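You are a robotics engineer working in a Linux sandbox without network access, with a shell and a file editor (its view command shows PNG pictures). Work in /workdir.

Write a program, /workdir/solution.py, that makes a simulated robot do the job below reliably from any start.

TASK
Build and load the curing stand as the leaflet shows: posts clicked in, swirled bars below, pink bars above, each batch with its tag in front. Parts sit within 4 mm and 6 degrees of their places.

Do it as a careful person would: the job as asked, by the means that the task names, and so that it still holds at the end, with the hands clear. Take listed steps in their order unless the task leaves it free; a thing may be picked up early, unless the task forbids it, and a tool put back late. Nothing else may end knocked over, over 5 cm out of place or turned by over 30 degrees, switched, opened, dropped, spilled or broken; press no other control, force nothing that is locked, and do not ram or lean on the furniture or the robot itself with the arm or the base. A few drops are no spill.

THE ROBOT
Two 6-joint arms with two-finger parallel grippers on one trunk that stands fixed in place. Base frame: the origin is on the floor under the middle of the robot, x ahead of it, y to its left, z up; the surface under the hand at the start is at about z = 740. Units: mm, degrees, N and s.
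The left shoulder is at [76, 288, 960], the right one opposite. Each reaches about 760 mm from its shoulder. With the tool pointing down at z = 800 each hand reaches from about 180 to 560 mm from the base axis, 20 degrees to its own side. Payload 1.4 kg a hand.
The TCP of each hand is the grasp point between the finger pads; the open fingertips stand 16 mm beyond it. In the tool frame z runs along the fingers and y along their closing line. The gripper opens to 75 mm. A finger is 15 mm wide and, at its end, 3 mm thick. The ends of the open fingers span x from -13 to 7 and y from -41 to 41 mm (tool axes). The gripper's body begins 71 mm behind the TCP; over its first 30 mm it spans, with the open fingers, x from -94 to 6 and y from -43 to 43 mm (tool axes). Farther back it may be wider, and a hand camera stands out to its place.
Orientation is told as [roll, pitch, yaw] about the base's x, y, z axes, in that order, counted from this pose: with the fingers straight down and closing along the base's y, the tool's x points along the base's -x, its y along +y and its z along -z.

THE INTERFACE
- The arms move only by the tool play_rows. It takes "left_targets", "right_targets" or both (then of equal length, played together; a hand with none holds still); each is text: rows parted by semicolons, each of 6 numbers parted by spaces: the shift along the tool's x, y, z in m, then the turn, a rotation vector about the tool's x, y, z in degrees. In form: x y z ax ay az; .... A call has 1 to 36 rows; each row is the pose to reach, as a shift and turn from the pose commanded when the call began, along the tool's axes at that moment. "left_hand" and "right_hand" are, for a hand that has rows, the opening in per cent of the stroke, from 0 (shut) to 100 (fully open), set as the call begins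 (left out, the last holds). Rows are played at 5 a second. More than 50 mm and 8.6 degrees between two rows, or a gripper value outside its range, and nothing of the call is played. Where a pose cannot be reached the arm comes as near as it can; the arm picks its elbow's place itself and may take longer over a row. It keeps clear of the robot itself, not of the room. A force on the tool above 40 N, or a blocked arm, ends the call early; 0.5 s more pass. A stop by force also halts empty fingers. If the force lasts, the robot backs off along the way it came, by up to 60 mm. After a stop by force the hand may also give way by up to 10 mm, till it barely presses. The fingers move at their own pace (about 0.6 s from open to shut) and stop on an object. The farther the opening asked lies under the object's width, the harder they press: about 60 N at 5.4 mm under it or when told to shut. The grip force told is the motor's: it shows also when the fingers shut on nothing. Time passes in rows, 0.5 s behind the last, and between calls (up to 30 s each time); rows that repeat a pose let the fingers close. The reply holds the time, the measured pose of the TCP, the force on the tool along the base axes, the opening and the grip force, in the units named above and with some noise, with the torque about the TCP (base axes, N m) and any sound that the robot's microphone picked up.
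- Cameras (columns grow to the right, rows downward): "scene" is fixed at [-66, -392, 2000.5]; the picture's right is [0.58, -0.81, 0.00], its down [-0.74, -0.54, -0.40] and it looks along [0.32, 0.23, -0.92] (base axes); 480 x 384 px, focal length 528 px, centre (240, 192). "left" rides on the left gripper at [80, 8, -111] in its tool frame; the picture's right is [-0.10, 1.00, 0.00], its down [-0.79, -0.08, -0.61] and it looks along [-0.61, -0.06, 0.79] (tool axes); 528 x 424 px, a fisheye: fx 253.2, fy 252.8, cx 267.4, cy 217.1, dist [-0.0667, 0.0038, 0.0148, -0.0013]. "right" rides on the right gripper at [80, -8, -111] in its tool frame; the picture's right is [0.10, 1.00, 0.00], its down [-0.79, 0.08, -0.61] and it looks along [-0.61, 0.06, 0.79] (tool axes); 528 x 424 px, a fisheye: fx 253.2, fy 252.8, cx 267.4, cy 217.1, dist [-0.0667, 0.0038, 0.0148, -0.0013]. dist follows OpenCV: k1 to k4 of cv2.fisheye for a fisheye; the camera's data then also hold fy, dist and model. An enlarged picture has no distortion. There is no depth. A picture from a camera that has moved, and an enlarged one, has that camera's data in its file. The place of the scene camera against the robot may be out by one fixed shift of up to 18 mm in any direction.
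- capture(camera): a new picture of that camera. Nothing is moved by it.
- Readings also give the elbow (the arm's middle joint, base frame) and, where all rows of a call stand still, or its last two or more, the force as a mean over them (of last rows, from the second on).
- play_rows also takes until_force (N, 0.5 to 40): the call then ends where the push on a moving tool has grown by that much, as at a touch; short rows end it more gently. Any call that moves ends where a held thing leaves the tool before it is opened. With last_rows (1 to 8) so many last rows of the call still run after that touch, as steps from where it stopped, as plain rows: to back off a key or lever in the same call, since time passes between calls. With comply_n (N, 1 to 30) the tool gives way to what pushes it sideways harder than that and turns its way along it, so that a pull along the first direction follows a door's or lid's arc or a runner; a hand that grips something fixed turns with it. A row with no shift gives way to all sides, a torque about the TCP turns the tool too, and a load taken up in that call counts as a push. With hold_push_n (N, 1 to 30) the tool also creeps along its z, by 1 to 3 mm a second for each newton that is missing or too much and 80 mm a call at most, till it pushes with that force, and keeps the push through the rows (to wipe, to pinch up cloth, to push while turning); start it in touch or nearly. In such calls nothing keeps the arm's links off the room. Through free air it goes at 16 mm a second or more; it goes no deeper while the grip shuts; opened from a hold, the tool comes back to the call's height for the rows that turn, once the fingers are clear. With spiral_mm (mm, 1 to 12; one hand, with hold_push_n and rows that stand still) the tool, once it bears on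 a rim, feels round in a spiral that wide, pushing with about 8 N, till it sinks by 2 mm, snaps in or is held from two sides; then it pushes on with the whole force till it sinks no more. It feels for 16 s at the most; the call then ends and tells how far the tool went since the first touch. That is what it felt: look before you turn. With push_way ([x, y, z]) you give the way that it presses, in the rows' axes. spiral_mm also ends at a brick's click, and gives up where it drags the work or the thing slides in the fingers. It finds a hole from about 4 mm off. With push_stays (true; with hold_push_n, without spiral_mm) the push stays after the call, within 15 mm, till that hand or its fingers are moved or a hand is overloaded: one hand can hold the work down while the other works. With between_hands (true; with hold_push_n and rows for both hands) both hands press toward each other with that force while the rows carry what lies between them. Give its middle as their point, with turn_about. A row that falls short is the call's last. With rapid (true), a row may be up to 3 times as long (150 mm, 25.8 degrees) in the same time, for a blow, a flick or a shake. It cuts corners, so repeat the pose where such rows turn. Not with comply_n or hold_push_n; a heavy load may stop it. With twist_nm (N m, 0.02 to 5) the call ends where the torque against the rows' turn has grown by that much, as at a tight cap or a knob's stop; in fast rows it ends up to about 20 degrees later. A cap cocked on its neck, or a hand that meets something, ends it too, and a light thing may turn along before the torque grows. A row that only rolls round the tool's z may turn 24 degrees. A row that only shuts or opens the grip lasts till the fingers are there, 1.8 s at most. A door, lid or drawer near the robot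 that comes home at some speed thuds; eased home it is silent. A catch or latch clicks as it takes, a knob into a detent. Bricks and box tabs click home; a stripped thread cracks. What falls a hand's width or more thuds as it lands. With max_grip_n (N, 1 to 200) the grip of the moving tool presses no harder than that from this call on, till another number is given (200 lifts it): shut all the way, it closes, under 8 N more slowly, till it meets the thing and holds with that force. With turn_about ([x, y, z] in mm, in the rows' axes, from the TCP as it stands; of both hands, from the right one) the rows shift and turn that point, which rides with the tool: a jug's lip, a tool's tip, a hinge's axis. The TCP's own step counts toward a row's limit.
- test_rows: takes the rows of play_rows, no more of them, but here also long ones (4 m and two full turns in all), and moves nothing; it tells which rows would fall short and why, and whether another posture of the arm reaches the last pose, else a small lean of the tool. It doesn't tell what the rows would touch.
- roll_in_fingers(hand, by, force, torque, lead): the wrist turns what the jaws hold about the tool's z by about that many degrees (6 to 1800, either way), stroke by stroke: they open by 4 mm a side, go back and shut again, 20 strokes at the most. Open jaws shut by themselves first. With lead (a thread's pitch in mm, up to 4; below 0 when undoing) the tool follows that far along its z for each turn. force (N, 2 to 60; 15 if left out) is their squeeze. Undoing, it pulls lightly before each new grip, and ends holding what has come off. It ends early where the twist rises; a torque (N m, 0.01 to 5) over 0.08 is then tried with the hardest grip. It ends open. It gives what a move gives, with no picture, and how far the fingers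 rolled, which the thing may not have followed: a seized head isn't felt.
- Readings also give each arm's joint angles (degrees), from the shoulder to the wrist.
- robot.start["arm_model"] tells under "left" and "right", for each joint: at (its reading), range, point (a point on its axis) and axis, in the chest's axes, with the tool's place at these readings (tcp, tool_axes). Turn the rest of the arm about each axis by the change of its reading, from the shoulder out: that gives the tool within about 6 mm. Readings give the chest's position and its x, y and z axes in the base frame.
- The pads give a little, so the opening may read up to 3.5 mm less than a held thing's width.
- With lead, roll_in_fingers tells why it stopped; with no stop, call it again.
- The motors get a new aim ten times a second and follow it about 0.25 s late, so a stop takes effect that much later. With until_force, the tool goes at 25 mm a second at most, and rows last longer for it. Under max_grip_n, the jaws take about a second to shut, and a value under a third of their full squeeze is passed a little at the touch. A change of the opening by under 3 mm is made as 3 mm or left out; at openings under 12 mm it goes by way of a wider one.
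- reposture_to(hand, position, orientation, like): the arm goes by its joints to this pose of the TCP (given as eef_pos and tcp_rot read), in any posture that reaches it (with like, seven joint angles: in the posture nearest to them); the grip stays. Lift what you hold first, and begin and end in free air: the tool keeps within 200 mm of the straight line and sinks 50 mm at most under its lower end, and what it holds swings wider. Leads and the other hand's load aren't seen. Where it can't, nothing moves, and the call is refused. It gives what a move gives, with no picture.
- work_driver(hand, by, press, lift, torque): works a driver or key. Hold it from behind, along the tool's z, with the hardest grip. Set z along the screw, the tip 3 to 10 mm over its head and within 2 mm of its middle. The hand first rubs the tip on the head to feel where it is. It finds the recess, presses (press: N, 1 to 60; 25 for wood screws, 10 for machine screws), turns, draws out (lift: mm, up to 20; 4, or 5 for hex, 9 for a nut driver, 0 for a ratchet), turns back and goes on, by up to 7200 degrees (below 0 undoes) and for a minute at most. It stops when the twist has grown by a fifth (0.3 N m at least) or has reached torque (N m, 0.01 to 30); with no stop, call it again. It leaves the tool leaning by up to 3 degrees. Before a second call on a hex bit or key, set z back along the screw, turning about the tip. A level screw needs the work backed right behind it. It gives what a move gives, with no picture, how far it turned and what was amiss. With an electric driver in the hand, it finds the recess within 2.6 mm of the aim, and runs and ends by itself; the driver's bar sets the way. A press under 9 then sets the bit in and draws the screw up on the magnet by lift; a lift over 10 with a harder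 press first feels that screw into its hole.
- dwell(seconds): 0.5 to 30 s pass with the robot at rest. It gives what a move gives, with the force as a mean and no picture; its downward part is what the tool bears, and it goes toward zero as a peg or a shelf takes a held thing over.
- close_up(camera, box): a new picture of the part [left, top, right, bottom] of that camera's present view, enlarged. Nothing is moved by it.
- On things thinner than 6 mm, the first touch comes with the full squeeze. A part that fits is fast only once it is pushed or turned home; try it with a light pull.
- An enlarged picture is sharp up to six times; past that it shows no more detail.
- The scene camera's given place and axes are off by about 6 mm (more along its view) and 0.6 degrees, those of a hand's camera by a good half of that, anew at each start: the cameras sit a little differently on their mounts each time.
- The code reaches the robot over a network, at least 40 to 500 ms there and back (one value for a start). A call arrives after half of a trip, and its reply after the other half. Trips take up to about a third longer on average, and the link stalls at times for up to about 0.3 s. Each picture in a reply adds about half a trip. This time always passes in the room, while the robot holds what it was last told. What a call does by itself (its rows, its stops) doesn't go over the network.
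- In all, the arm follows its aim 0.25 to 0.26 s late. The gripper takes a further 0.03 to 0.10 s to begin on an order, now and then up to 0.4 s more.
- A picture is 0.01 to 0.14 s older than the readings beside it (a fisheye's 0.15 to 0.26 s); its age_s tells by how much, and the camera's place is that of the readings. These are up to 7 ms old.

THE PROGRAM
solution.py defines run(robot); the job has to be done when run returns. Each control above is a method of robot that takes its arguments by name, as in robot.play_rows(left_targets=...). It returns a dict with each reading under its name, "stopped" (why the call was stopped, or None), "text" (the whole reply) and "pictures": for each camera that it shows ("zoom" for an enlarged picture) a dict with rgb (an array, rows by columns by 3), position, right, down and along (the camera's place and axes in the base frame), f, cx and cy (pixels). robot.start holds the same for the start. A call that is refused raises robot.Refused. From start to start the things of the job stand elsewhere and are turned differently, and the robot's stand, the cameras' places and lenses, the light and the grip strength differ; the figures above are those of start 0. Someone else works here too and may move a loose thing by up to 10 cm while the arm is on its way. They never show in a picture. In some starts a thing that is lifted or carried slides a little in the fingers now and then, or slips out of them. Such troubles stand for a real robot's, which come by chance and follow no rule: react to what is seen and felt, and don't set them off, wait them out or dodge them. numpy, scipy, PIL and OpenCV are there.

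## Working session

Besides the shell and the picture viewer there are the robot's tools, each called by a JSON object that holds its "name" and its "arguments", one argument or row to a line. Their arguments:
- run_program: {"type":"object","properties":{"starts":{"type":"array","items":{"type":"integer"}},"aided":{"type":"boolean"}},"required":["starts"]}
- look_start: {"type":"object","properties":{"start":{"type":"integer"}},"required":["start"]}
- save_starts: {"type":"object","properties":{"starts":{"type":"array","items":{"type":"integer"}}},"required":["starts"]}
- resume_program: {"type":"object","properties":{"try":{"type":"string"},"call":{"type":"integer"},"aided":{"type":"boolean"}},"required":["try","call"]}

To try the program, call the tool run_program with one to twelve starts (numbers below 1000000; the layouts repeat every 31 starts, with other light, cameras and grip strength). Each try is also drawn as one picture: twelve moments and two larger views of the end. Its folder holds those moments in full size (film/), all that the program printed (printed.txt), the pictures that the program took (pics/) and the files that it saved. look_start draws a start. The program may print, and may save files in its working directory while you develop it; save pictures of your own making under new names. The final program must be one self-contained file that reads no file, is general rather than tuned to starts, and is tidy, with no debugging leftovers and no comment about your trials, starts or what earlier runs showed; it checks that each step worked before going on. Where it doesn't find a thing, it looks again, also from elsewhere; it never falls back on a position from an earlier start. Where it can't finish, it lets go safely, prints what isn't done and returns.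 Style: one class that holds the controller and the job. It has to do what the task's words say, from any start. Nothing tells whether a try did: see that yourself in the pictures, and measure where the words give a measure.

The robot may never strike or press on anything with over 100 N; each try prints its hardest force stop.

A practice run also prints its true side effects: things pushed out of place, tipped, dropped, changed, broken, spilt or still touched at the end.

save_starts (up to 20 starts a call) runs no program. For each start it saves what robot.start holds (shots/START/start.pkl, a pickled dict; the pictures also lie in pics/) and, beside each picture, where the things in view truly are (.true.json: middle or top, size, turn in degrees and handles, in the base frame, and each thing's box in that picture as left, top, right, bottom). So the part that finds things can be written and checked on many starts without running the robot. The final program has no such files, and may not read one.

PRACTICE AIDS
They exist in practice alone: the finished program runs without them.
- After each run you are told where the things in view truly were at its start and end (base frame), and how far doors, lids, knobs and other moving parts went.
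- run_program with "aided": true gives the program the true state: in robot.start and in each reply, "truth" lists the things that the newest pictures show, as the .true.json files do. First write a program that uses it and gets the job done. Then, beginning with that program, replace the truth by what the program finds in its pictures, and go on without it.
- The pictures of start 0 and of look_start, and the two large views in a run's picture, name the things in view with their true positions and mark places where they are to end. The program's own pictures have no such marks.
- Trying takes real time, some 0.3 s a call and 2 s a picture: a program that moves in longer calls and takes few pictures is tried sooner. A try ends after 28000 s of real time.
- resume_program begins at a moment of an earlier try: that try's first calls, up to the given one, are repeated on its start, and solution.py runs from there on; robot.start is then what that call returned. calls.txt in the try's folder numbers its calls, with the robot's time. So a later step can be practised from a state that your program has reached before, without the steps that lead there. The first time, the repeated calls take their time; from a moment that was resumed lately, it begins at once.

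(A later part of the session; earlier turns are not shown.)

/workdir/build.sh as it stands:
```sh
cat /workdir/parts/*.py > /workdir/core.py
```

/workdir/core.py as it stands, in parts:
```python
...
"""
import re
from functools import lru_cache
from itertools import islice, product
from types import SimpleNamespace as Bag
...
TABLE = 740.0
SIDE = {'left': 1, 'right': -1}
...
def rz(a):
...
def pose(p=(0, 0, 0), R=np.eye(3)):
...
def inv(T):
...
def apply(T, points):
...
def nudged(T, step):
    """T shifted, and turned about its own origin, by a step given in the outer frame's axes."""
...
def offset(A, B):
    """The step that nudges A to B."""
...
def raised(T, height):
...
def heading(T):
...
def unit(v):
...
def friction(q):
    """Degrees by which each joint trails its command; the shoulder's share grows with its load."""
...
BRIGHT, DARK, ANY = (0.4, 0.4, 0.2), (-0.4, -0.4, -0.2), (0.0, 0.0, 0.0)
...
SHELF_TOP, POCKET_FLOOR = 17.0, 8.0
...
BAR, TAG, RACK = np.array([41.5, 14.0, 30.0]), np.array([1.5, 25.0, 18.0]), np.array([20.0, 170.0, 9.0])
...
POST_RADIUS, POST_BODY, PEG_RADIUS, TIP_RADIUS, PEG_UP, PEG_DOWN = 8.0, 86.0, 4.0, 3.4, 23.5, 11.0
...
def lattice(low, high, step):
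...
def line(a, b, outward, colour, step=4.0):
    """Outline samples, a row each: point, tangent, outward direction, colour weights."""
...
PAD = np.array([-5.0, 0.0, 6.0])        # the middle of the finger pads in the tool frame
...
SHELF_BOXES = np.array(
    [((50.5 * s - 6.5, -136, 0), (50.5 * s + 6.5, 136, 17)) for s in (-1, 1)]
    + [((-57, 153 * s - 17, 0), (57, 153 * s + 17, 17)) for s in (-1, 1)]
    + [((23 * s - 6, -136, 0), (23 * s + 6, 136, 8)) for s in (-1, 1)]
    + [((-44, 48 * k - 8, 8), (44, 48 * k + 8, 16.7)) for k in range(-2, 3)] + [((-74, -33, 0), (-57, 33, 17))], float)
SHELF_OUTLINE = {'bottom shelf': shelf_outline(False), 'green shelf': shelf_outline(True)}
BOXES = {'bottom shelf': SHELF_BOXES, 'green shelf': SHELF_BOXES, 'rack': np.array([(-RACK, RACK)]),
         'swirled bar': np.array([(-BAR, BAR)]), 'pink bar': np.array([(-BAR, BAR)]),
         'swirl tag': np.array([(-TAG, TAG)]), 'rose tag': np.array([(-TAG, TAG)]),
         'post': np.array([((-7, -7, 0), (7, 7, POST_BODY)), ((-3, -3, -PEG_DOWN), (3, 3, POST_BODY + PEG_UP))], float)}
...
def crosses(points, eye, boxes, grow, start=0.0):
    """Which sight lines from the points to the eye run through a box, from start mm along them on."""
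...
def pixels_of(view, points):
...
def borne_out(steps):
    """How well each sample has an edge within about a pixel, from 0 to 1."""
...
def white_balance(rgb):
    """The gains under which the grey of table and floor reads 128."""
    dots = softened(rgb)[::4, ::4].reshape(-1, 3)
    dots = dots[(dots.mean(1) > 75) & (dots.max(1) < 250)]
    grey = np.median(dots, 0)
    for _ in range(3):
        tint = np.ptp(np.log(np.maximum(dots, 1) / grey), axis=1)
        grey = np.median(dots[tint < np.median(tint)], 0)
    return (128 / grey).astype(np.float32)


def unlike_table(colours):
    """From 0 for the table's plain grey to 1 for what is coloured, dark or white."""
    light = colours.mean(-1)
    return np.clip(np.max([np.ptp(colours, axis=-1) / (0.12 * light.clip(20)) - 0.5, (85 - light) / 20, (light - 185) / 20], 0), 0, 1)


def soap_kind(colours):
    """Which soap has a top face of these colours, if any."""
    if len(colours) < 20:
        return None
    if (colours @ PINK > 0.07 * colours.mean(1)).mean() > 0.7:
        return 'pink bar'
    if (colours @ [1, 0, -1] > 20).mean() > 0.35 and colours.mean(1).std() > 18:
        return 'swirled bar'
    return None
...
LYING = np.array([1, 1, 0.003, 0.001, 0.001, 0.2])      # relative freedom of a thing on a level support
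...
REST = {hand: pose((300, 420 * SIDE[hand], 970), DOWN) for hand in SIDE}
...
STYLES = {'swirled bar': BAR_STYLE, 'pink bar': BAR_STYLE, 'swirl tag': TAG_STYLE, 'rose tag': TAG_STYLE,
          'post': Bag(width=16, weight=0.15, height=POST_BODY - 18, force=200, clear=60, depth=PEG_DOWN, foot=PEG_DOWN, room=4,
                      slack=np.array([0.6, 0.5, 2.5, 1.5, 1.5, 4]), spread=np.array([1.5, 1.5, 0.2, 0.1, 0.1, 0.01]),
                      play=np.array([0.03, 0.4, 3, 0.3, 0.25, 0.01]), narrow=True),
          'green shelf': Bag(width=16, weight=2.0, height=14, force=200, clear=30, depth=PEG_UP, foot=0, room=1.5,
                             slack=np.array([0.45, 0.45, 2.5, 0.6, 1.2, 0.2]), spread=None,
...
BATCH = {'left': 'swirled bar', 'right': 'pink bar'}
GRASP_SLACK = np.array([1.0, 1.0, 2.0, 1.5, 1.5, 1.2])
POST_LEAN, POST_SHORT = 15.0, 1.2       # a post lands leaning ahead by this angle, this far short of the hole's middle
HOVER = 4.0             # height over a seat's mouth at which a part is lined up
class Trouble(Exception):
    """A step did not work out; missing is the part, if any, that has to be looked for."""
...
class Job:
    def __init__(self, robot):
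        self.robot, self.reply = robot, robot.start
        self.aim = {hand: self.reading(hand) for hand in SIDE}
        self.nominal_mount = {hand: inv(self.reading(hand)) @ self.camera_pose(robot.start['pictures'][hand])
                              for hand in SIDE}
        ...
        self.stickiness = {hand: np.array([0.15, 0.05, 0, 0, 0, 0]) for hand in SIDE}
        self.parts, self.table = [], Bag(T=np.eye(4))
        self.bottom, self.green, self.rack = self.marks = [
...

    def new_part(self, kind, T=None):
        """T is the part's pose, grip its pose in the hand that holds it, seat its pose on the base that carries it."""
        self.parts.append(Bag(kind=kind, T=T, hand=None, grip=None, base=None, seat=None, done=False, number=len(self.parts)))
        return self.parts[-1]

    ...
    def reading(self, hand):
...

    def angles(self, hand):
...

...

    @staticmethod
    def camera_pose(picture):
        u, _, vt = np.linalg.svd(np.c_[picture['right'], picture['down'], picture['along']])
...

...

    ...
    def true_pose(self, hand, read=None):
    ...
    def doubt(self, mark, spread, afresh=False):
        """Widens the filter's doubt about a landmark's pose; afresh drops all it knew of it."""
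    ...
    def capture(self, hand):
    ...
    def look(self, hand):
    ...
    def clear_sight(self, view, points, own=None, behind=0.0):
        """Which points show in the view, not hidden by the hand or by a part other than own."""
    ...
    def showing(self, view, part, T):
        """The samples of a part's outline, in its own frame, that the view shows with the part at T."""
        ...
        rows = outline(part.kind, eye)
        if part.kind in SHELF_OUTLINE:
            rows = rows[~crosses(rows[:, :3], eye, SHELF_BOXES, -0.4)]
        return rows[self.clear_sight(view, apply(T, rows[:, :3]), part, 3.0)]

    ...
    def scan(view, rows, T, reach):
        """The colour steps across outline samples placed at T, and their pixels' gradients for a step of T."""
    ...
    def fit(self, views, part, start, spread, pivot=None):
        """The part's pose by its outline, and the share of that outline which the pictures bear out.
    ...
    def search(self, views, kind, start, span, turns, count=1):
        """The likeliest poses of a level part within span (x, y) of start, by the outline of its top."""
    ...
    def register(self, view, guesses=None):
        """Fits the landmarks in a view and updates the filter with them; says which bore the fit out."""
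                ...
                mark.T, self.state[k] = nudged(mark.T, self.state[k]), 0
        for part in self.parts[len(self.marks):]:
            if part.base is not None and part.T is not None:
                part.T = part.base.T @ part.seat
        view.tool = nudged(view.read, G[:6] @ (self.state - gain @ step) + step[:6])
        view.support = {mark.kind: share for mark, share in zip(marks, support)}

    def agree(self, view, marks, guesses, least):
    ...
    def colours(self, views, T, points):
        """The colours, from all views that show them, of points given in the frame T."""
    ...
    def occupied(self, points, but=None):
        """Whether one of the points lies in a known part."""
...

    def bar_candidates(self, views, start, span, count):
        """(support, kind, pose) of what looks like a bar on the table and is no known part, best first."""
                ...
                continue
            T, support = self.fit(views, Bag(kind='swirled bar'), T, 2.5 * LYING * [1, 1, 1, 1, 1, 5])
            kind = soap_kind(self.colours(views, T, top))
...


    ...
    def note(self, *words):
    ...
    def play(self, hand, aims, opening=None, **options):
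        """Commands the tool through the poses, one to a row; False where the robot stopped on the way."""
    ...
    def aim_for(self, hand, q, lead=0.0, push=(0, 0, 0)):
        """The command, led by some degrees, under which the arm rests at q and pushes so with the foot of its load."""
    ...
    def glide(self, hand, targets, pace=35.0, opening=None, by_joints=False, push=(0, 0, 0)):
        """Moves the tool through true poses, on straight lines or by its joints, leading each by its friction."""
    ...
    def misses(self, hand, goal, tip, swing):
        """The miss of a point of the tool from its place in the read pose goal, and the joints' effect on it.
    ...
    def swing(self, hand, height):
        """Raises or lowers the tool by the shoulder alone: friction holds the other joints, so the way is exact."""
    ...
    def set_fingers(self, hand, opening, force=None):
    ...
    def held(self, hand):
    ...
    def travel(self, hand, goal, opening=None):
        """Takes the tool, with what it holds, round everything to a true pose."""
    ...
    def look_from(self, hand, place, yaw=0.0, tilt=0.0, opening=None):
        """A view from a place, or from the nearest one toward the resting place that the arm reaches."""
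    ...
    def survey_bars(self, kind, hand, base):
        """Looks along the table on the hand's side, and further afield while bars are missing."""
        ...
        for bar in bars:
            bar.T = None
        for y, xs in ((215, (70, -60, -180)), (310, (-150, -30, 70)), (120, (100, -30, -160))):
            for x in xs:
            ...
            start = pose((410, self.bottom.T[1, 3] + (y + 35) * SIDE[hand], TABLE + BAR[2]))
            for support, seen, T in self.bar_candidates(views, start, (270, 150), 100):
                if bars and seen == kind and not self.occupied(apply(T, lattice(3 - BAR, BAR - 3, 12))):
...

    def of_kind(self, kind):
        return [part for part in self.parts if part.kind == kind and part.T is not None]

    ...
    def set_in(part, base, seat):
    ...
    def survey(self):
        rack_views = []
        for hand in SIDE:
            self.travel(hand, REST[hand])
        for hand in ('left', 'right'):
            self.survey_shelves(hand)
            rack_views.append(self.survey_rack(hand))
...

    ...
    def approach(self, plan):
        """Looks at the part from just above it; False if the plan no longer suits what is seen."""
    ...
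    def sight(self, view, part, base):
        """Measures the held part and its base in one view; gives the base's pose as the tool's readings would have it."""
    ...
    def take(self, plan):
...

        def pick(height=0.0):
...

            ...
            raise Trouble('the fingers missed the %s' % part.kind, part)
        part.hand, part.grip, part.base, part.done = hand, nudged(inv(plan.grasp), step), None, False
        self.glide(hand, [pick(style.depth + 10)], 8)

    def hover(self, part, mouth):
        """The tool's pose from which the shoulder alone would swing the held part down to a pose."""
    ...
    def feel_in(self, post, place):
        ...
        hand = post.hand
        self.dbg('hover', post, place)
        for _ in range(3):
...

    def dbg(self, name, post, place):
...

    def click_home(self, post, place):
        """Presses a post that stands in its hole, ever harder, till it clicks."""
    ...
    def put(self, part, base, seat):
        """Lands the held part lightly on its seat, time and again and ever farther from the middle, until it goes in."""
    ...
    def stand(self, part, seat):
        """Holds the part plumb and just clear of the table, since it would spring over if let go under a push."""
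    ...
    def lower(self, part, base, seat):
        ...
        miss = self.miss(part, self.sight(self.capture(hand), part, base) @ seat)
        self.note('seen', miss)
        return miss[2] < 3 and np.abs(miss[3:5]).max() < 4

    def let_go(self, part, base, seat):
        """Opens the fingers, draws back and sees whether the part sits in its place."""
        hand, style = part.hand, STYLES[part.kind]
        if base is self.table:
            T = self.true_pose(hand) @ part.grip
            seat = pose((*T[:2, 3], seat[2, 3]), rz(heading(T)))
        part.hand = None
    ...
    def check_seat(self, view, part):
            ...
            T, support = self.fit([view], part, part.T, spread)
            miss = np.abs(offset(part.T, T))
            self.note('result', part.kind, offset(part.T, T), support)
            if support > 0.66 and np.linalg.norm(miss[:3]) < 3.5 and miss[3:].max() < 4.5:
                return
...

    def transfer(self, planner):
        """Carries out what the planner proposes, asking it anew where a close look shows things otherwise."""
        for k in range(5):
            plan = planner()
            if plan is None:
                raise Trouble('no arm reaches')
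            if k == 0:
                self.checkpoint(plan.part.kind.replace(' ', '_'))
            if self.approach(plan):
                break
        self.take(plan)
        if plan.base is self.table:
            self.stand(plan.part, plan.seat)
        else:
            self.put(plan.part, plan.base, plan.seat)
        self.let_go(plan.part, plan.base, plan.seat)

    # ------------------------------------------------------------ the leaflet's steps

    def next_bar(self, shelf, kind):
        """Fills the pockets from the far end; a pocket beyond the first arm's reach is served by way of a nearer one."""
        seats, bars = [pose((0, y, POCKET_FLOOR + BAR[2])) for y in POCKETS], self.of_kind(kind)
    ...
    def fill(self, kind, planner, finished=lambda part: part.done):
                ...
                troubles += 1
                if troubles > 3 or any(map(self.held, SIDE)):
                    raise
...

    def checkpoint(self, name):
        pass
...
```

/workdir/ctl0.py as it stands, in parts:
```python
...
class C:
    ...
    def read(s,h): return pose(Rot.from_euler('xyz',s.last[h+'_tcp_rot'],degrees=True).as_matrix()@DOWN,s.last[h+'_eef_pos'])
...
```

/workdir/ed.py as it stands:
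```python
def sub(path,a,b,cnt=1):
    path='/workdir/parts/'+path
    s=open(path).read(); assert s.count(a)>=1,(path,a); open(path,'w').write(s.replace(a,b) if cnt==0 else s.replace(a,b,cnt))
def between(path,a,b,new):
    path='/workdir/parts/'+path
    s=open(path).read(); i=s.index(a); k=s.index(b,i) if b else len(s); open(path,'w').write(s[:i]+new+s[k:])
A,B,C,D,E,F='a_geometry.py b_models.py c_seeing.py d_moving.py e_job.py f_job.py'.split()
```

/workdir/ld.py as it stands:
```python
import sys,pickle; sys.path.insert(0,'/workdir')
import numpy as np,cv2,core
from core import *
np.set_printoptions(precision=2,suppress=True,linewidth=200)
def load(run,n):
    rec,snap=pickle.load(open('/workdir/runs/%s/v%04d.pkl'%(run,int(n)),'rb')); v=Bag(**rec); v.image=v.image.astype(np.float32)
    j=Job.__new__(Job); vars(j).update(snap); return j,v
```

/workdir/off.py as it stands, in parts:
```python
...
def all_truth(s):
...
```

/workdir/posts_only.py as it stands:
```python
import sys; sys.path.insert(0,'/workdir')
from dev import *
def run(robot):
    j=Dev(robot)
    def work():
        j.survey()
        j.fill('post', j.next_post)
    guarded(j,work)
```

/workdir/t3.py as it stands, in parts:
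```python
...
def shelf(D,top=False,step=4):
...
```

```bash
cd /workdir
cat > sl.py <<'E'
import sys,re
for run in sys.argv[1:]:
    out=[];k=0;nc=0
    for l in open(run+'/log.txt'):
        w=l.split()
        if w[2:3]==['closed']: k=0;nc+=1;t0=int(w[1])
        if w[2:3]==['grip']:
            k+=1; v=[float(x) for x in re.search(r'\[(.*?)\]',l)[1].split()]
            if (abs(v[2])>2.8 or max(map(abs,v[3:5]))>2.5) and float(w[-1])>.7 and w[3]!='post' and not (k==1 and w[4]=='tag' and abs(v[2])<2.8): out.append('%s:%s#%d+%ds z%.0f r%.0f'%(w[0],w[3][:2]+w[4][0],k,int(w[1])-t0,v[2],max(v[3:5],key=abs)))
        if 'left the tool' in l: out.append('SLIP@'+w[0])
    print(run[5:],nc,' | '.join(out))
E
python3 sl.py runs/030* runs/031* | cut -c1-330
```

```text
030_start3 10 39:swb#1+10s z-3 r2 | 48:swb#5+19s z2 r3 | 74:swb#3+24s z-3 r-1 | 86:swb#5+37s z4 r-2 | 90:swb#6+42s z4 r-2 | 106:swb#7+62s z-3 r1 | 108:swb#8+64s z4 r3 | 120:swb#10+77s z5 r4 | 125:swb#11+83s z-4 r-4 | 128:swb#12+86s z-6 r-4 | 273:swb#1+9s z4 r-2
030_start4 11 34:swb#1+11s z-4 r2 | 253:rot#3+25s z-0 r5 | 264:rot#8+37s z-2 r10
030_start5 14 SLIP@483
030_start6 10 59:swb#1+11s z4 r-2 | 119:swb#1+11s z6 r-1 | 137:swb#1+9s z-3 r-1
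030_start7 7 37:swb#1+9s z-3 r3
030_start8 8 38:swb#1+11s z-3 r-2 | 248:rot#1+12s z3 r3 | 252:rot#2+17s z-1 r-7 | 254:rot#3+20s z-0 r6 | 262:rot#5+31s z0 r-9 | 264:rot#6+34s z-1 r8
031_start31 0 
031_start32 9 315:swt#13+61s z-1 r-3 | 482:rot#17+86s z1 r3 | 487:rot#19+90s z-0 r-3 | 503:rot#22+107s z1 r3 | 508:rot#24+112s z-0 r-4 | 522:rot#26+127s z2 r8
031_start33 12 58:swb#5+28s z2 r3 | 114:swb#1+6s z-3 r-0 | 132:swb#9+24s z1 r4 | 144:swb#13+37s z1 r7 | 209:swb#1+11s z-2 r4 | 214:swb#2+17s z-3 r-3 | 219:swb#3+22s z-8 r-2 | 239:swb#7+45s z4 r-1 | 241:swb#8+47s z-3 r-0 | 253:swb#11+61s z-4 r1 | 268:swb#15+77s z-4 r2 | 331:swb#1+9s z-6 r-2
031_start34 9 39:swb#1+11s z5 r-5 | 41:swb#2+13s z-3 r6 | 53:swb#6+27s z-3 r3 | 80:swb#2+23s z-3 r-0 | 89:swb#3+34s z-7 r2 | 104:swb#6+51s z-5 r1 | 116:swb#7+66s z5 r-1 | 118:swb#8+68s z5 r-3 | 120:swb#9+70s z4 r-2 | 160:swb#12+119s z-4 r-1 | 177:swb#14+140s z-3 r3 | SLIP@193 | 220:swb#2+26s z-3 r4 | 317:swb#1+9s z4 r-1 | 360:sw
031_start37 9 75:swb#1+11s z-5 r-1 | 99:swb#7+40s z1 r3 | 370:rot#14+118s z-0 r-3
031_start38 20 
```

```bash
cd /workdir && cat > gc.py <<'E'
"""gc.py HALF SCALE run:n,n -> v/m.jpg crops round the held part with its outline"""
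from ld import *
half,sc=int(sys.argv[1]),float(sys.argv[2]); tiles=[]
for a in sys.argv[3:]:
    run,ns=a.split(':')
    for n in ns.split(','):
        j,v=load(run,n); part=j.held(v.hand); T=v.tool@part.grip
        u=pixels_of(v,apply(T,(-10,0,0))); x0,y0=(u-half).astype(int)
        g=np.clip(255*(v.image/255)**.8,0,255).astype(np.uint8)
        im=cv2.warpAffine(g[:,:,::-1].copy(),np.float32([[sc,0,-x0*sc+(sc-1)/2],[0,sc,-y0*sc+(sc-1)/2]]),(int(1.4*half*sc)+int(.3*half*sc),int(2*half*sc)),flags=cv2.INTER_CUBIC)
        rows=j.showing(v,part,T); w=borne_out(j.scan(v,rows,T,2)[0])
        for q,ww in zip(pixels_of(v,apply(T,rows[:,:3])),w):
            x,y=((q-(x0,y0)+.5)*sc).astype(int); im[y-1:y+1,x-1:x+1]=(255,255,0) if ww>.4 else (0,0,255)
        im=im[:,int(.3*half*sc):].copy(); cv2.putText(im,n,(4,16),0,.5,(0,255,255),1); tiles.append(im)
c=min(max(1,1600//tiles[0].shape[1]),len(tiles))
while len(tiles)%c: tiles.append(0*tiles[0])
cv2.imwrite('v/m.jpg',np.vstack([np.hstack(tiles[i:i+c]) for i in range(0,len(tiles),c)]),[1,92])
E
python3 gc.py 75 3 031_start34:39,41,80,89,116 031_start33:209,219,239,331 031_start37:75
```

```text
(no output)
```

View /workdir/v/m.jpg

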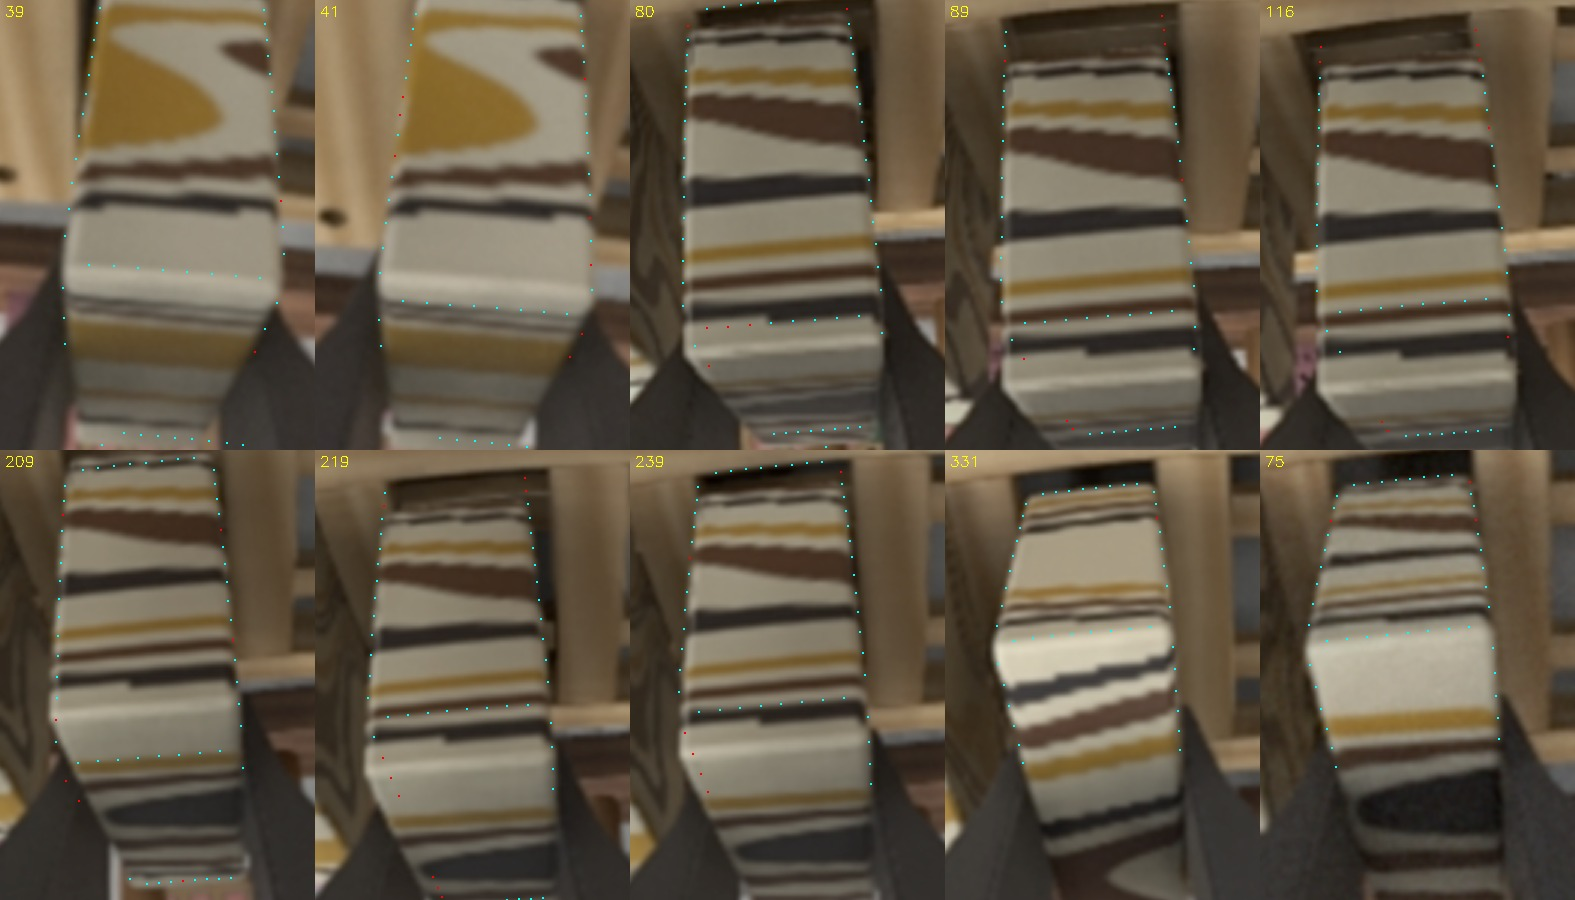

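```bash
cd /workdir && grep -n "def all_truth" -A12 off.py | head -20; cat > t10.py <<'E'
from ld import *
from off import all_truth
for run,lay in (('031_start32',1),('031_start33',2),('031_start34',3),('031_start37',6),('031_start38',7),('030_start4',4),('030_start5',5),('030_start8',8)):
    t=all_truth(lay); sh=[x for x in t if 'bottom' in x['name']][0]; S=pose(sh['centre'],rz(sh['yaw']+90))@pose((8.5,0,-8.5))
    bars=[inv(S)@pose(x['centre'],rz(x['yaw'])) for x in t if 'bar' in x['name']]
    L=[l.split() for l in open('runs/%s/log.txt'%run)]; out=[]
    for k,w in enumerate(L):
        if w[2:3]==['plan'] and w[4]=='bar': cur=int(w[5])
        if w[2:3]==['follow'] and w[4]=='bar' and int(w[5])==cur: n=int(w[0])
        if w[2:3]==['closed'] and 26<float(w[3])<30:
            j,v=load(run,n); part=j.parts[cur]
            if part.base is not j.table: continue
            T=inv(j.bottom.T)@part.T; B=min(bars,key=lambda B:np.linalg.norm(B[:2,3]-T[:2,3]))
            if B[:3,0]@v.tool[:3,0]>0: B=B@pose(R=rz(180))
            d=inv(B)@T; out.append('%s%.1f,%.1f'%(part.kind[0],d[0,3],d[1,3]))
    print(run,' '.join(out))
E
python3 t10.py
```

```text
26:def all_truth(s):
27-    out={}
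28-    for f in glob.glob(f'/workdir/shots/{s}/pics/*.true.json'):
29-        for x in json.load(open(f))['things']: out[(x['name'],*x['centre'])]=x
30-    return sorted(out.values(),key=lambda x:(x['name'],x['centre'][0]))
031_start32 s0.2,1.5 s2.3,0.4 s0.5,0.2 s2.1,0.7 s2.0,0.7 s1.8,1.3
031_start33 s1.3,0.7 s4.0,1.4 s3.9,0.7 s4.7,0.4 s-1.9,-1.4 s3.7,0.6
031_start34 s-0.3,-0.3 s2.4,0.6 s5.1,3.1 s7.0,4.8 s-3.1,-4.1 s-6.0,-5.0 s10.3,2.6
031_start37 s2.8,3.2 s1.3,-1.6 s1.4,-1.5 s1.9,-1.4 s0.6,0.3 s0.3,1.5
031_start38 s2.4,-2.8 s1.8,-2.9 s0.3,3.0 s2.2,2.1 s0.9,2.1 s2.0,2.8 p1.2,1.5 p1.3,-1.3 p1.1,0.3 p1.3,0.5 p3.0,-0.6 p0.9,-1.5
030_start4 s2.6,3.8 s2.0,-1.5 s1.5,-1.6 s1.8,-2.2 s0.8,2.7 s-0.1,-1.8
030_start5 s-0.2,2.8 s-0.5,-1.7 s3.5,1.6 s3.7,1.2 s2.4,1.3 s2.1,0.8
030_start8 s5.2,0.8 s1.7,-0.5 s1.1,0.4 s2.2,0.6 s0.7,0.9 s1.0,-0.5
```

```bash
cd /workdir && cat > /tmp/e4.py <<'E'
import sys; sys.path.insert(0,'/workdir')
from ed import *
sub(C,"POST_LEAN, POST_SHORT = 15.0, 1.2 ","POST_LEAN, POST_SHORT = 15.0, 0.8 ")
sub(C,"base=None, seat=None, done=False, number=len(self.parts)))","base=None, seat=None, stripes=None,\n                              done=False, number=len(self.parts)))")
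sub(C,"""        if part.kind in SHELF_OUTLINE:
            rows = rows[~crosses(rows[:, :3], eye, SHELF_BOXES, -0.4)]
""","""        if part.stripes is not None:
            rows = np.r_[rows[np.abs(rows[:, 4]) < 0.5], part.stripes]
        if part.kind != 'post':
            rows = rows[~crosses(rows[:, :3], eye, BOXES[part.kind], -0.4)]
""")
sub(C,"""    @staticmethod
    def scan(""",'''    def learn_stripes(self, view, bar):
        """Takes the stripes of a held bar as its outline, in place of the cross edges that they look like."""
        T, (x, _, z), rows = view.tool @ bar.grip, BAR, []
        for y, sense in product((-9, -3, 3, 9), (-1, 1)):
            rows += [line((-x, y, 2 - z), (-x, y, z - 3), (0, 0, sense), BRIGHT, 0.4), line((3 - x, y, z), (x - 3, y, z), (sense, 0, 0), BRIGHT, 0.5)]
        rows = np.vstack(rows)
        rows[:, 3:6] = 0, 1, 0
        steps = self.scan(view, rows, T, 1)[0]
        rows = rows[(steps.argmax(1) == 3) & (steps[:, 3] > 8) & self.clear_sight(view, apply(T, rows[:, :3]), bar)]
        bar.stripes = rows if len(rows) > 20 else None

    @staticmethod
    def scan(''')
sub(C,"Bag(kind='swirled bar')","Bag(kind='swirled bar', stripes=None)")
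sub(F,"""nudged(inv(plan.grasp), step), None, False
""","""nudged(inv(plan.grasp), step), None, False
        if part.kind == 'swirled bar':
            self.learn_stripes(self.capture(hand), part)
""")
sub(E,"            bar.T = None\n","            bar.T = bar.stripes = None\n")
between(F,"        self.dbg('hover', post, place)","    def click_home(",'''        for _ in range(3):
            height = self.foot(post)[2] - place[2, 3]
            if height < 0.3:
                break
            self.swing(hand, -4 - height)
        q, start, ahead = self.angles(hand), self.foot(post), place[:3, 0]
        way = unit(ahead @ self.misses(hand, self.reading(hand), apply(post.grip, (0, 0, -PEG_DOWN)), False)[1][:3, 3:5])
        leads = [friction(q) * np.r_[0, 1, 0, way + 1.2 * rock * way[::-1] * [1, -1], 0] for rock in (0, 1, 1, -1, -1, 0)]
        for force in (1.0, 1.5, 2.0, 2.5, 3.0):
            self.play(hand, [self.aim_for(hand, q, lead, force * ahead - [0, 0, 3]) for lead in leads])
            self.note('slid', force, apply(inv(place), start), (self.foot(post) - start) @ place[:3, :3])
            if (self.foot(post) - start) @ ahead > 2.5:
                break
        upright = pose(self.foot(post) + [0, 0, PEG_DOWN - 3], place[:3, :3])
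        self.glide(hand, [upright @ inv(post.grip)], 2.5, push=0.5 * ahead - [0, 0, 5])
        miss = self.miss(post, self.sight(self.capture(hand), post, self.bottom) @ inv(self.bottom.T) @ place)
        self.note('in', self.miss(post, place), 'seen', miss, self.reply[hand + '_wrist_force'])
        return miss[2] < PEG_DOWN - 4 and np.linalg.norm(miss[:2]) < 5

''')
sub(F,"""        self.note('seen', miss)
        return miss[2] < 3 and np.abs(miss[3:5]).max() < 4
""","""        self.note('seen', miss)
        return self.sits(part.kind, miss)

    @staticmethod
    def sits(kind, miss):
        \"\"\"Whether a part that misses its seat by so much is down in it at every corner.\"\"\"
        rise = miss[2] + np.radians(np.abs(miss[3:5])) @ BOXES[kind][:, 1, 1::-1].max(0)
        return rise < 3.5 and np.linalg.norm(miss[:2]) < 4 and np.abs(miss[3:]).max() < 5
""")
sub(F,"""            miss = np.abs(offset(part.T, T))
""","")
sub(F,"if support > 0.66 and np.linalg.norm(miss[:3]) < 3.5 and miss[3:].max() < 4.5:","if support > 0.66 and self.sits(part.kind, offset(part.T, T)):")
between(F,"    def transfer(","    # ------------------------------------------------------------ the leaflet",'''    def transfer(self, planner):
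        """Carries out what the planner proposes, asking it anew where a close look shows things otherwise."""
        if not self.held(self.task.hand):
            for k in range(5):
                plan = planner()
                if plan is None:
                    raise Trouble('no arm reaches')
                self.task = plan
                if k == 0:
                    self.checkpoint(plan.part.kind.replace(' ', '_'))
                if self.approach(plan):
                    break
            self.take(plan)
        part, base, seat = self.task.part, self.task.base, self.task.seat
        if base is self.table:
            self.stand(part, seat)
        else:
            self.put(part, base, seat)
        self.let_go(part, base, seat)

''')
sub(C,"        self.parts, self.table = [], Bag(T=np.eye(4))","        self.parts, self.table, self.task = [], Bag(T=np.eye(4)), Bag(hand='right')")
sub(F,"""        self.glide(hand, [pick(style.depth + 10)], 8)
""","""        plan.source = pick()
        self.glide(hand, [raised(plan.source, style.depth + 10)], 8)
""")
sub(F,"""        plan.source = pick()
""","")
sub(F,"""        part.hand, part.grip, part.base, part.done = hand,""","""        plan.source = pick()
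        part.hand, part.grip, part.base, part.done = hand,""")
between(F,"                if troubles > 3 or","    def checkpoint(",'''                if troubles > 5:
                    raise
                self.recover(trouble.missing)

    def recover(self, missing):
        """Draws the working hand up, and looks for what has gone missing."""
        hand = self.task.hand
        self.glide(hand, [raised(self.true_pose(hand), np.clip(900 - self.true_pose(hand)[2, 3], 20, 50))], 12)
        if missing is None:
            self.look(hand)
        elif missing.number < len(self.marks):
            self.refind_mark(missing, hand)
        else:
            self.refind_part(missing, hand)

    def give_up(self):
        """Sets what is held down where it came from, and takes the hands away."""
        hand, part = self.task.hand, self.held(self.task.hand)
        if part:
            with suppress(Trouble):
                self.travel(hand, raised(self.task.source, STYLES[part.kind].depth + 10))
                self.glide(hand, [self.task.source], 8)
            part.hand = None
            self.set_fingers(hand, STYLES[part.kind].width + 12)
            self.glide(hand, [raised(self.true_pose(hand), STYLES[part.kind].clear)], 12)
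        self.rest()

    def rest(self):
        for hand in SIDE:
            self.travel(hand, REST[hand])

''')
sub(F,"""        for hand in SIDE:
            self.travel(hand, REST[hand])

    def work(""","""        self.rest()

    def work(""")
sub(E,"""        for hand in SIDE:
            self.travel(hand, REST[hand])
""","""        self.rest()
""")
sub(A,"import re\n","import re\nfrom contextlib import suppress\n")
sub(E,"    def of_kind(",'''    def views_round(self, hand, place):
        """Views of a place from above, from one side after the other."""
        for x, y in ((0, 0), (-20, 90), (-20, -90), (110, 0), (-90, 0)):
            view = self.look_from(hand, (max(place[0] + x, 290), place[1] + y, 985), opening=None if self.held(hand) else 75)
            self.register(view)
            yield view

    def refind_mark(self, mark, hand):
        """Looks for a shelf or the rack that has been moved or has fallen."""
        others = [other.T[:3, 3] for other in self.marks if other is not mark]
        levels = [TABLE + (RACK[2] if mark is self.rack else 0)]
        if mark is self.green and mark.T[2, 3] > TABLE + POST_BODY:
            levels.append(TABLE + SHELF_TOP + POST_BODY)
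        for view in self.views_round(hand, mark.T[:2, 3]):
            if view.support.get(mark.kind, 0) < 0.75:
                trials = [T for z in levels for T in self.search([view], mark.kind, pose((*mark.T[:2, 3], z), rz(heading(mark.T))),
                                                                 (200, 140), np.arange(-45, 46, 3), 14)]
                fits = [(*self.fit([view], mark, T, [4, 4, 3, 1.5, 1.5, 1.5]), T[2, 3]) for T in trials
                        if np.linalg.norm(others - T[:3, 3], axis=1).min() > 70]
                T, support, z = max(fits, key=lambda fit: fit[1] * len(self.showing(view, mark, fit[0])) ** 0.5, default=(None, 0, 0))
                self.note('refind', mark.kind, support, None if T is None else offset(mark.T, T))
                if support > 0.5:
                    mark.T = pose((*T[:2, 3], z), rz(heading(T)))
                    self.doubt(mark, 50 * LYING, afresh=True)
                    self.carry_along()
                    self.register(view, {mark.kind: T})
            if view.support.get(mark.kind, 0) >= 0.75:
                return
        raise Trouble('the %s was not found again' % mark.kind)

    def refind_part(self, part, hand):
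        """Looks for a bar or a tag that has been moved or has fallen, on the table and on the shelves."""
        last, views, foot = part.T, [], STYLES[part.kind].foot
        if part.base is self.rack:
            return self.refind_mark(self.rack, hand)
        part.T = part.stripes = None
        grounds = [(self.table, TABLE + foot, (2.5, 2.5, 0.01, 0.01, 1, 2.5))]
        if 'bar' in part.kind:
            grounds += [(shelf, shelf.T[2, 3] + 12 + foot, (2.5, 2.5, 4, 6, 4, 2.5)) for shelf in (self.bottom, self.green)]
        for view in self.views_round(hand, last[:2, 3]):
            views.append(view)
            found = [(support, T, base) for base, z, spread in grounds if len(views) > 2
                     for support, kind, T in self.candidates(views, part.kind, pose((*last[:2, 3], z), rz(heading(last))), (150, 150), spread)
                     if kind == part.kind and (base is self.table or (np.abs(apply(inv(base.T), T[:3, 3])[:2]) < (57, 170)).all())]
            if found:
                support, T, base = max(found, key=lambda item: item[0])
                self.note('refound', part.kind, support, offset(last, T))
                return self.set_in(part, base, inv(base.T) @ T)
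        if 'bar' not in part.kind:
            raise Trouble('the %s was not found again' % part.kind)
        self.survey_bars(part.kind, 'left' if part.kind == BATCH['left'] else 'right', self.table)

    def of_kind(''')
between(C,"    def bar_candidates(","@@END@@",'') if False else None
s=open(C).read(); s=s[:s.index("    def bar_candidates(")]+'''    def candidates(self, views, kind, start, span, spread):
        """(support, kind, pose) of what is shaped like a bar or a tag near start and is no known part, best first."""
        half, found = BOXES[kind][0, 1], []
        body, top = lattice((8 - half).clip(None, 0), (half - 8).clip(0), 12), lattice((-35, -9, 30), (35, 9, 30), 6)
        shape = Bag(kind='swirled bar' if 'bar' in kind else kind, stripes=None)

        def looks_like(T):
            return soap_kind(self.colours(views, T, top)) if 'bar' in kind else kind

        for T in self.search(views, shape.kind, start, span, np.arange(-90, 90, 6), 100):
            if not self.occupied(apply(T, body)) and looks_like(T):
                T, support = self.fit(views, shape, T, spread)
                if support > 0.66:
                    found.append((support, looks_like(T), T))
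        return sorted(found, key=lambda item: -item[0])
'''
open(C,'w').write(s)
sub(E,"self.bar_candidates(views, start, (270, 150), 100)","self.candidates(views, kind, start, (270, 150), 2.5 * LYING * [1, 1, 1, 1, 1, 5])")
sub(C,"""        for part in self.parts[len(self.marks):]:
            if part.base is not None and part.T is not None:
                part.T = part.base.T @ part.seat
        view.tool = nudged(view.read, G[:6] @ (self.state - gain @ step) + step[:6])
        view.support = {mark.kind: share for mark, share in zip(marks, support)}
""","""        self.carry_along()
        view.tool = nudged(view.read, G[:6] @ (self.state - gain @ step) + step[:6])
        view.support = {mark.kind: share for mark, share in zip(marks, support)}

    def carry_along(self):
        for part in self.parts[len(self.marks):]:
            if part.base is not None and part.T is not None:
                part.T = part.base.T @ part.seat
""")
E
python3 /tmp/e4.py && sh build.sh && cat > t11.py <<'E'
from ld import *
import time
# stripes: take the reference at a well fitted view, then track in the later ones
for run,ref,later in (('031_start34',80,(89,104,116,118,120,160,177)),('031_start33',239,(241,253,268,219,214,209))):
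    j,v=load(run,ref); part=j.held(v.hand)
    for p in j.parts: p.stripes=None
    j.learn_stripes(v,part); g0=part.grip.copy(); print(len(part.stripes))
    for n in later:
        j2,v2=load(run,n); p2=j2.held(v2.hand)
        for p in j2.parts: p.stripes=None
        p2.stripes=part.stripes
        out=[]
        for d in (np.zeros(6),np.r_[1,0,5,0,3,0],np.r_[-2,0,-6,0,-3,0]):
            T0=v2.tool@g0; T,s=j2.fit([v2],p2,nudged(T0,np.r_[T0[:3,:3]@d[:3],T0[:3,:3]@d[3:]]),STYLES[part.kind].play,apply(v2.tool,PAD)); out.append('%s %.2f'%(offset(np.eye(4),inv(T0)@T)[[0,2,4]].round(1),s))
        print(n,' '.join(out))
E
python3 t11.py
```

```text
Traceback (most recent call last):
  File "/tmp/e4.py", line 194, in <module>
    s=open(C).read(); s=s[:s.index("    def bar_candidates(")]+'''    def candidates(self, views, kind, start, span, spread):
      ~~~~^^^
FileNotFoundError: [Errno 2] No such file or directory: 'c_seeing.py'
python3.13: can't open file '/workdir/t11.py': [Errno 2] No such file or directory
```

```bash
cd /workdir; ls; wc -l parts/*.py; sed -n 185,260p /tmp/e4.py
```

```text
__pycache__
an1.py
an2.py
an3.py
build.sh
core.py
core_run031.py
crop.py
ctl0.py
dev.py
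dry.py
dry.sh
ed.py
exp1.py
exp2.py
exp3.py
gc.py
kin.py
ld.py
lg.sh
lib0.py
log.txt
log6.pkl
mont.py
off.py
parts
parts_bak1
pics
posts_only.py
pulses.pkl
runs
shots
sl.py
solution.py
st.py
start0
t1.py
t10.py
t2.py
t3.py
t4.py
t5.py
t6.py
t7.py
t8.py
t9.py
v
v1.py
v10.py
v11.py
v2.py
v3.py
v4.py
v5.py
v6.py
v7.py
v8.py
v9.py
vis0.py
w1.py
w2.py
w3.py
whole.py
z1.py
zc.py
  125 parts/a_geometry.py
  325 parts/b_models.py
  390 parts/c_seeing.py
  232 parts/d_moving.py
  140 parts/e_job.py
  438 parts/f_job.py
 1650 total
                support, T, base = max(found, key=lambda item: item[0])
                self.note('refound', part.kind, support, offset(last, T))
                return self.set_in(part, base, inv(base.T) @ T)
        if 'bar' not in part.kind:
            raise Trouble('the %s was not found again' % part.kind)
        self.survey_bars(part.kind, 'left' if part.kind == BATCH['left'] else 'right', self.table)

    def of_kind(''')
between(C,"    def bar_candidates(","@@END@@",'') if False else None
s=open(C).read(); s=s[:s.index("    def bar_candidates(")]+'''    def candidates(self, views, kind, start, span, spread):
        """(support, kind, pose) of what is shaped like a bar or a tag near start and is no known part, best first."""
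        half, found = BOXES[kind][0, 1], []
        body, top = lattice((8 - half).clip(None, 0), (half - 8).clip(0), 12), lattice((-35, -9, 30), (35, 9, 30), 6)
        shape = Bag(kind='swirled bar' if 'bar' in kind else kind, stripes=None)

        def looks_like(T):
            return soap_kind(self.colours(views, T, top)) if 'bar' in kind else kind

        for T in self.search(views, shape.kind, start, span, np.arange(-90, 90, 6), 100):
            if not self.occupied(apply(T, body)) and looks_like(T):
                T, support = self.fit(views, shape, T, spread)
                if support > 0.66:
                    found.append((support, looks_like(T), T))
        return sorted(found, key=lambda item: -item[0])
'''
open(C,'w').write(s)
sub(E,"self.bar_candidates(views, start, (270, 150), 100)","self.candidates(views, kind, start, (270, 150), 2.5 * LYING * [1, 1, 1, 1, 1, 5])")
sub(C,"""        for part in self.parts[len(self.marks):]:
            if part.base is not None and part.T is not None:
                part.T = part.base.T @ part.seat
        view.tool = nudged(view.read, G[:6] @ (self.state - gain @ step) + step[:6])
        view.support = {mark.kind: share for mark, share in zip(marks, support)}
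""","""        self.carry_along()
        view.tool = nudged(view.read, G[:6] @ (self.state - gain @ step) + step[:6])
        view.support = {mark.kind: share for mark, share in zip(marks, support)}

    def carry_along(self):
        for part in self.parts[len(self.marks):]:
            if part.base is not None and part.T is not None:
                part.T = part.base.T @ part.seat
""")
```

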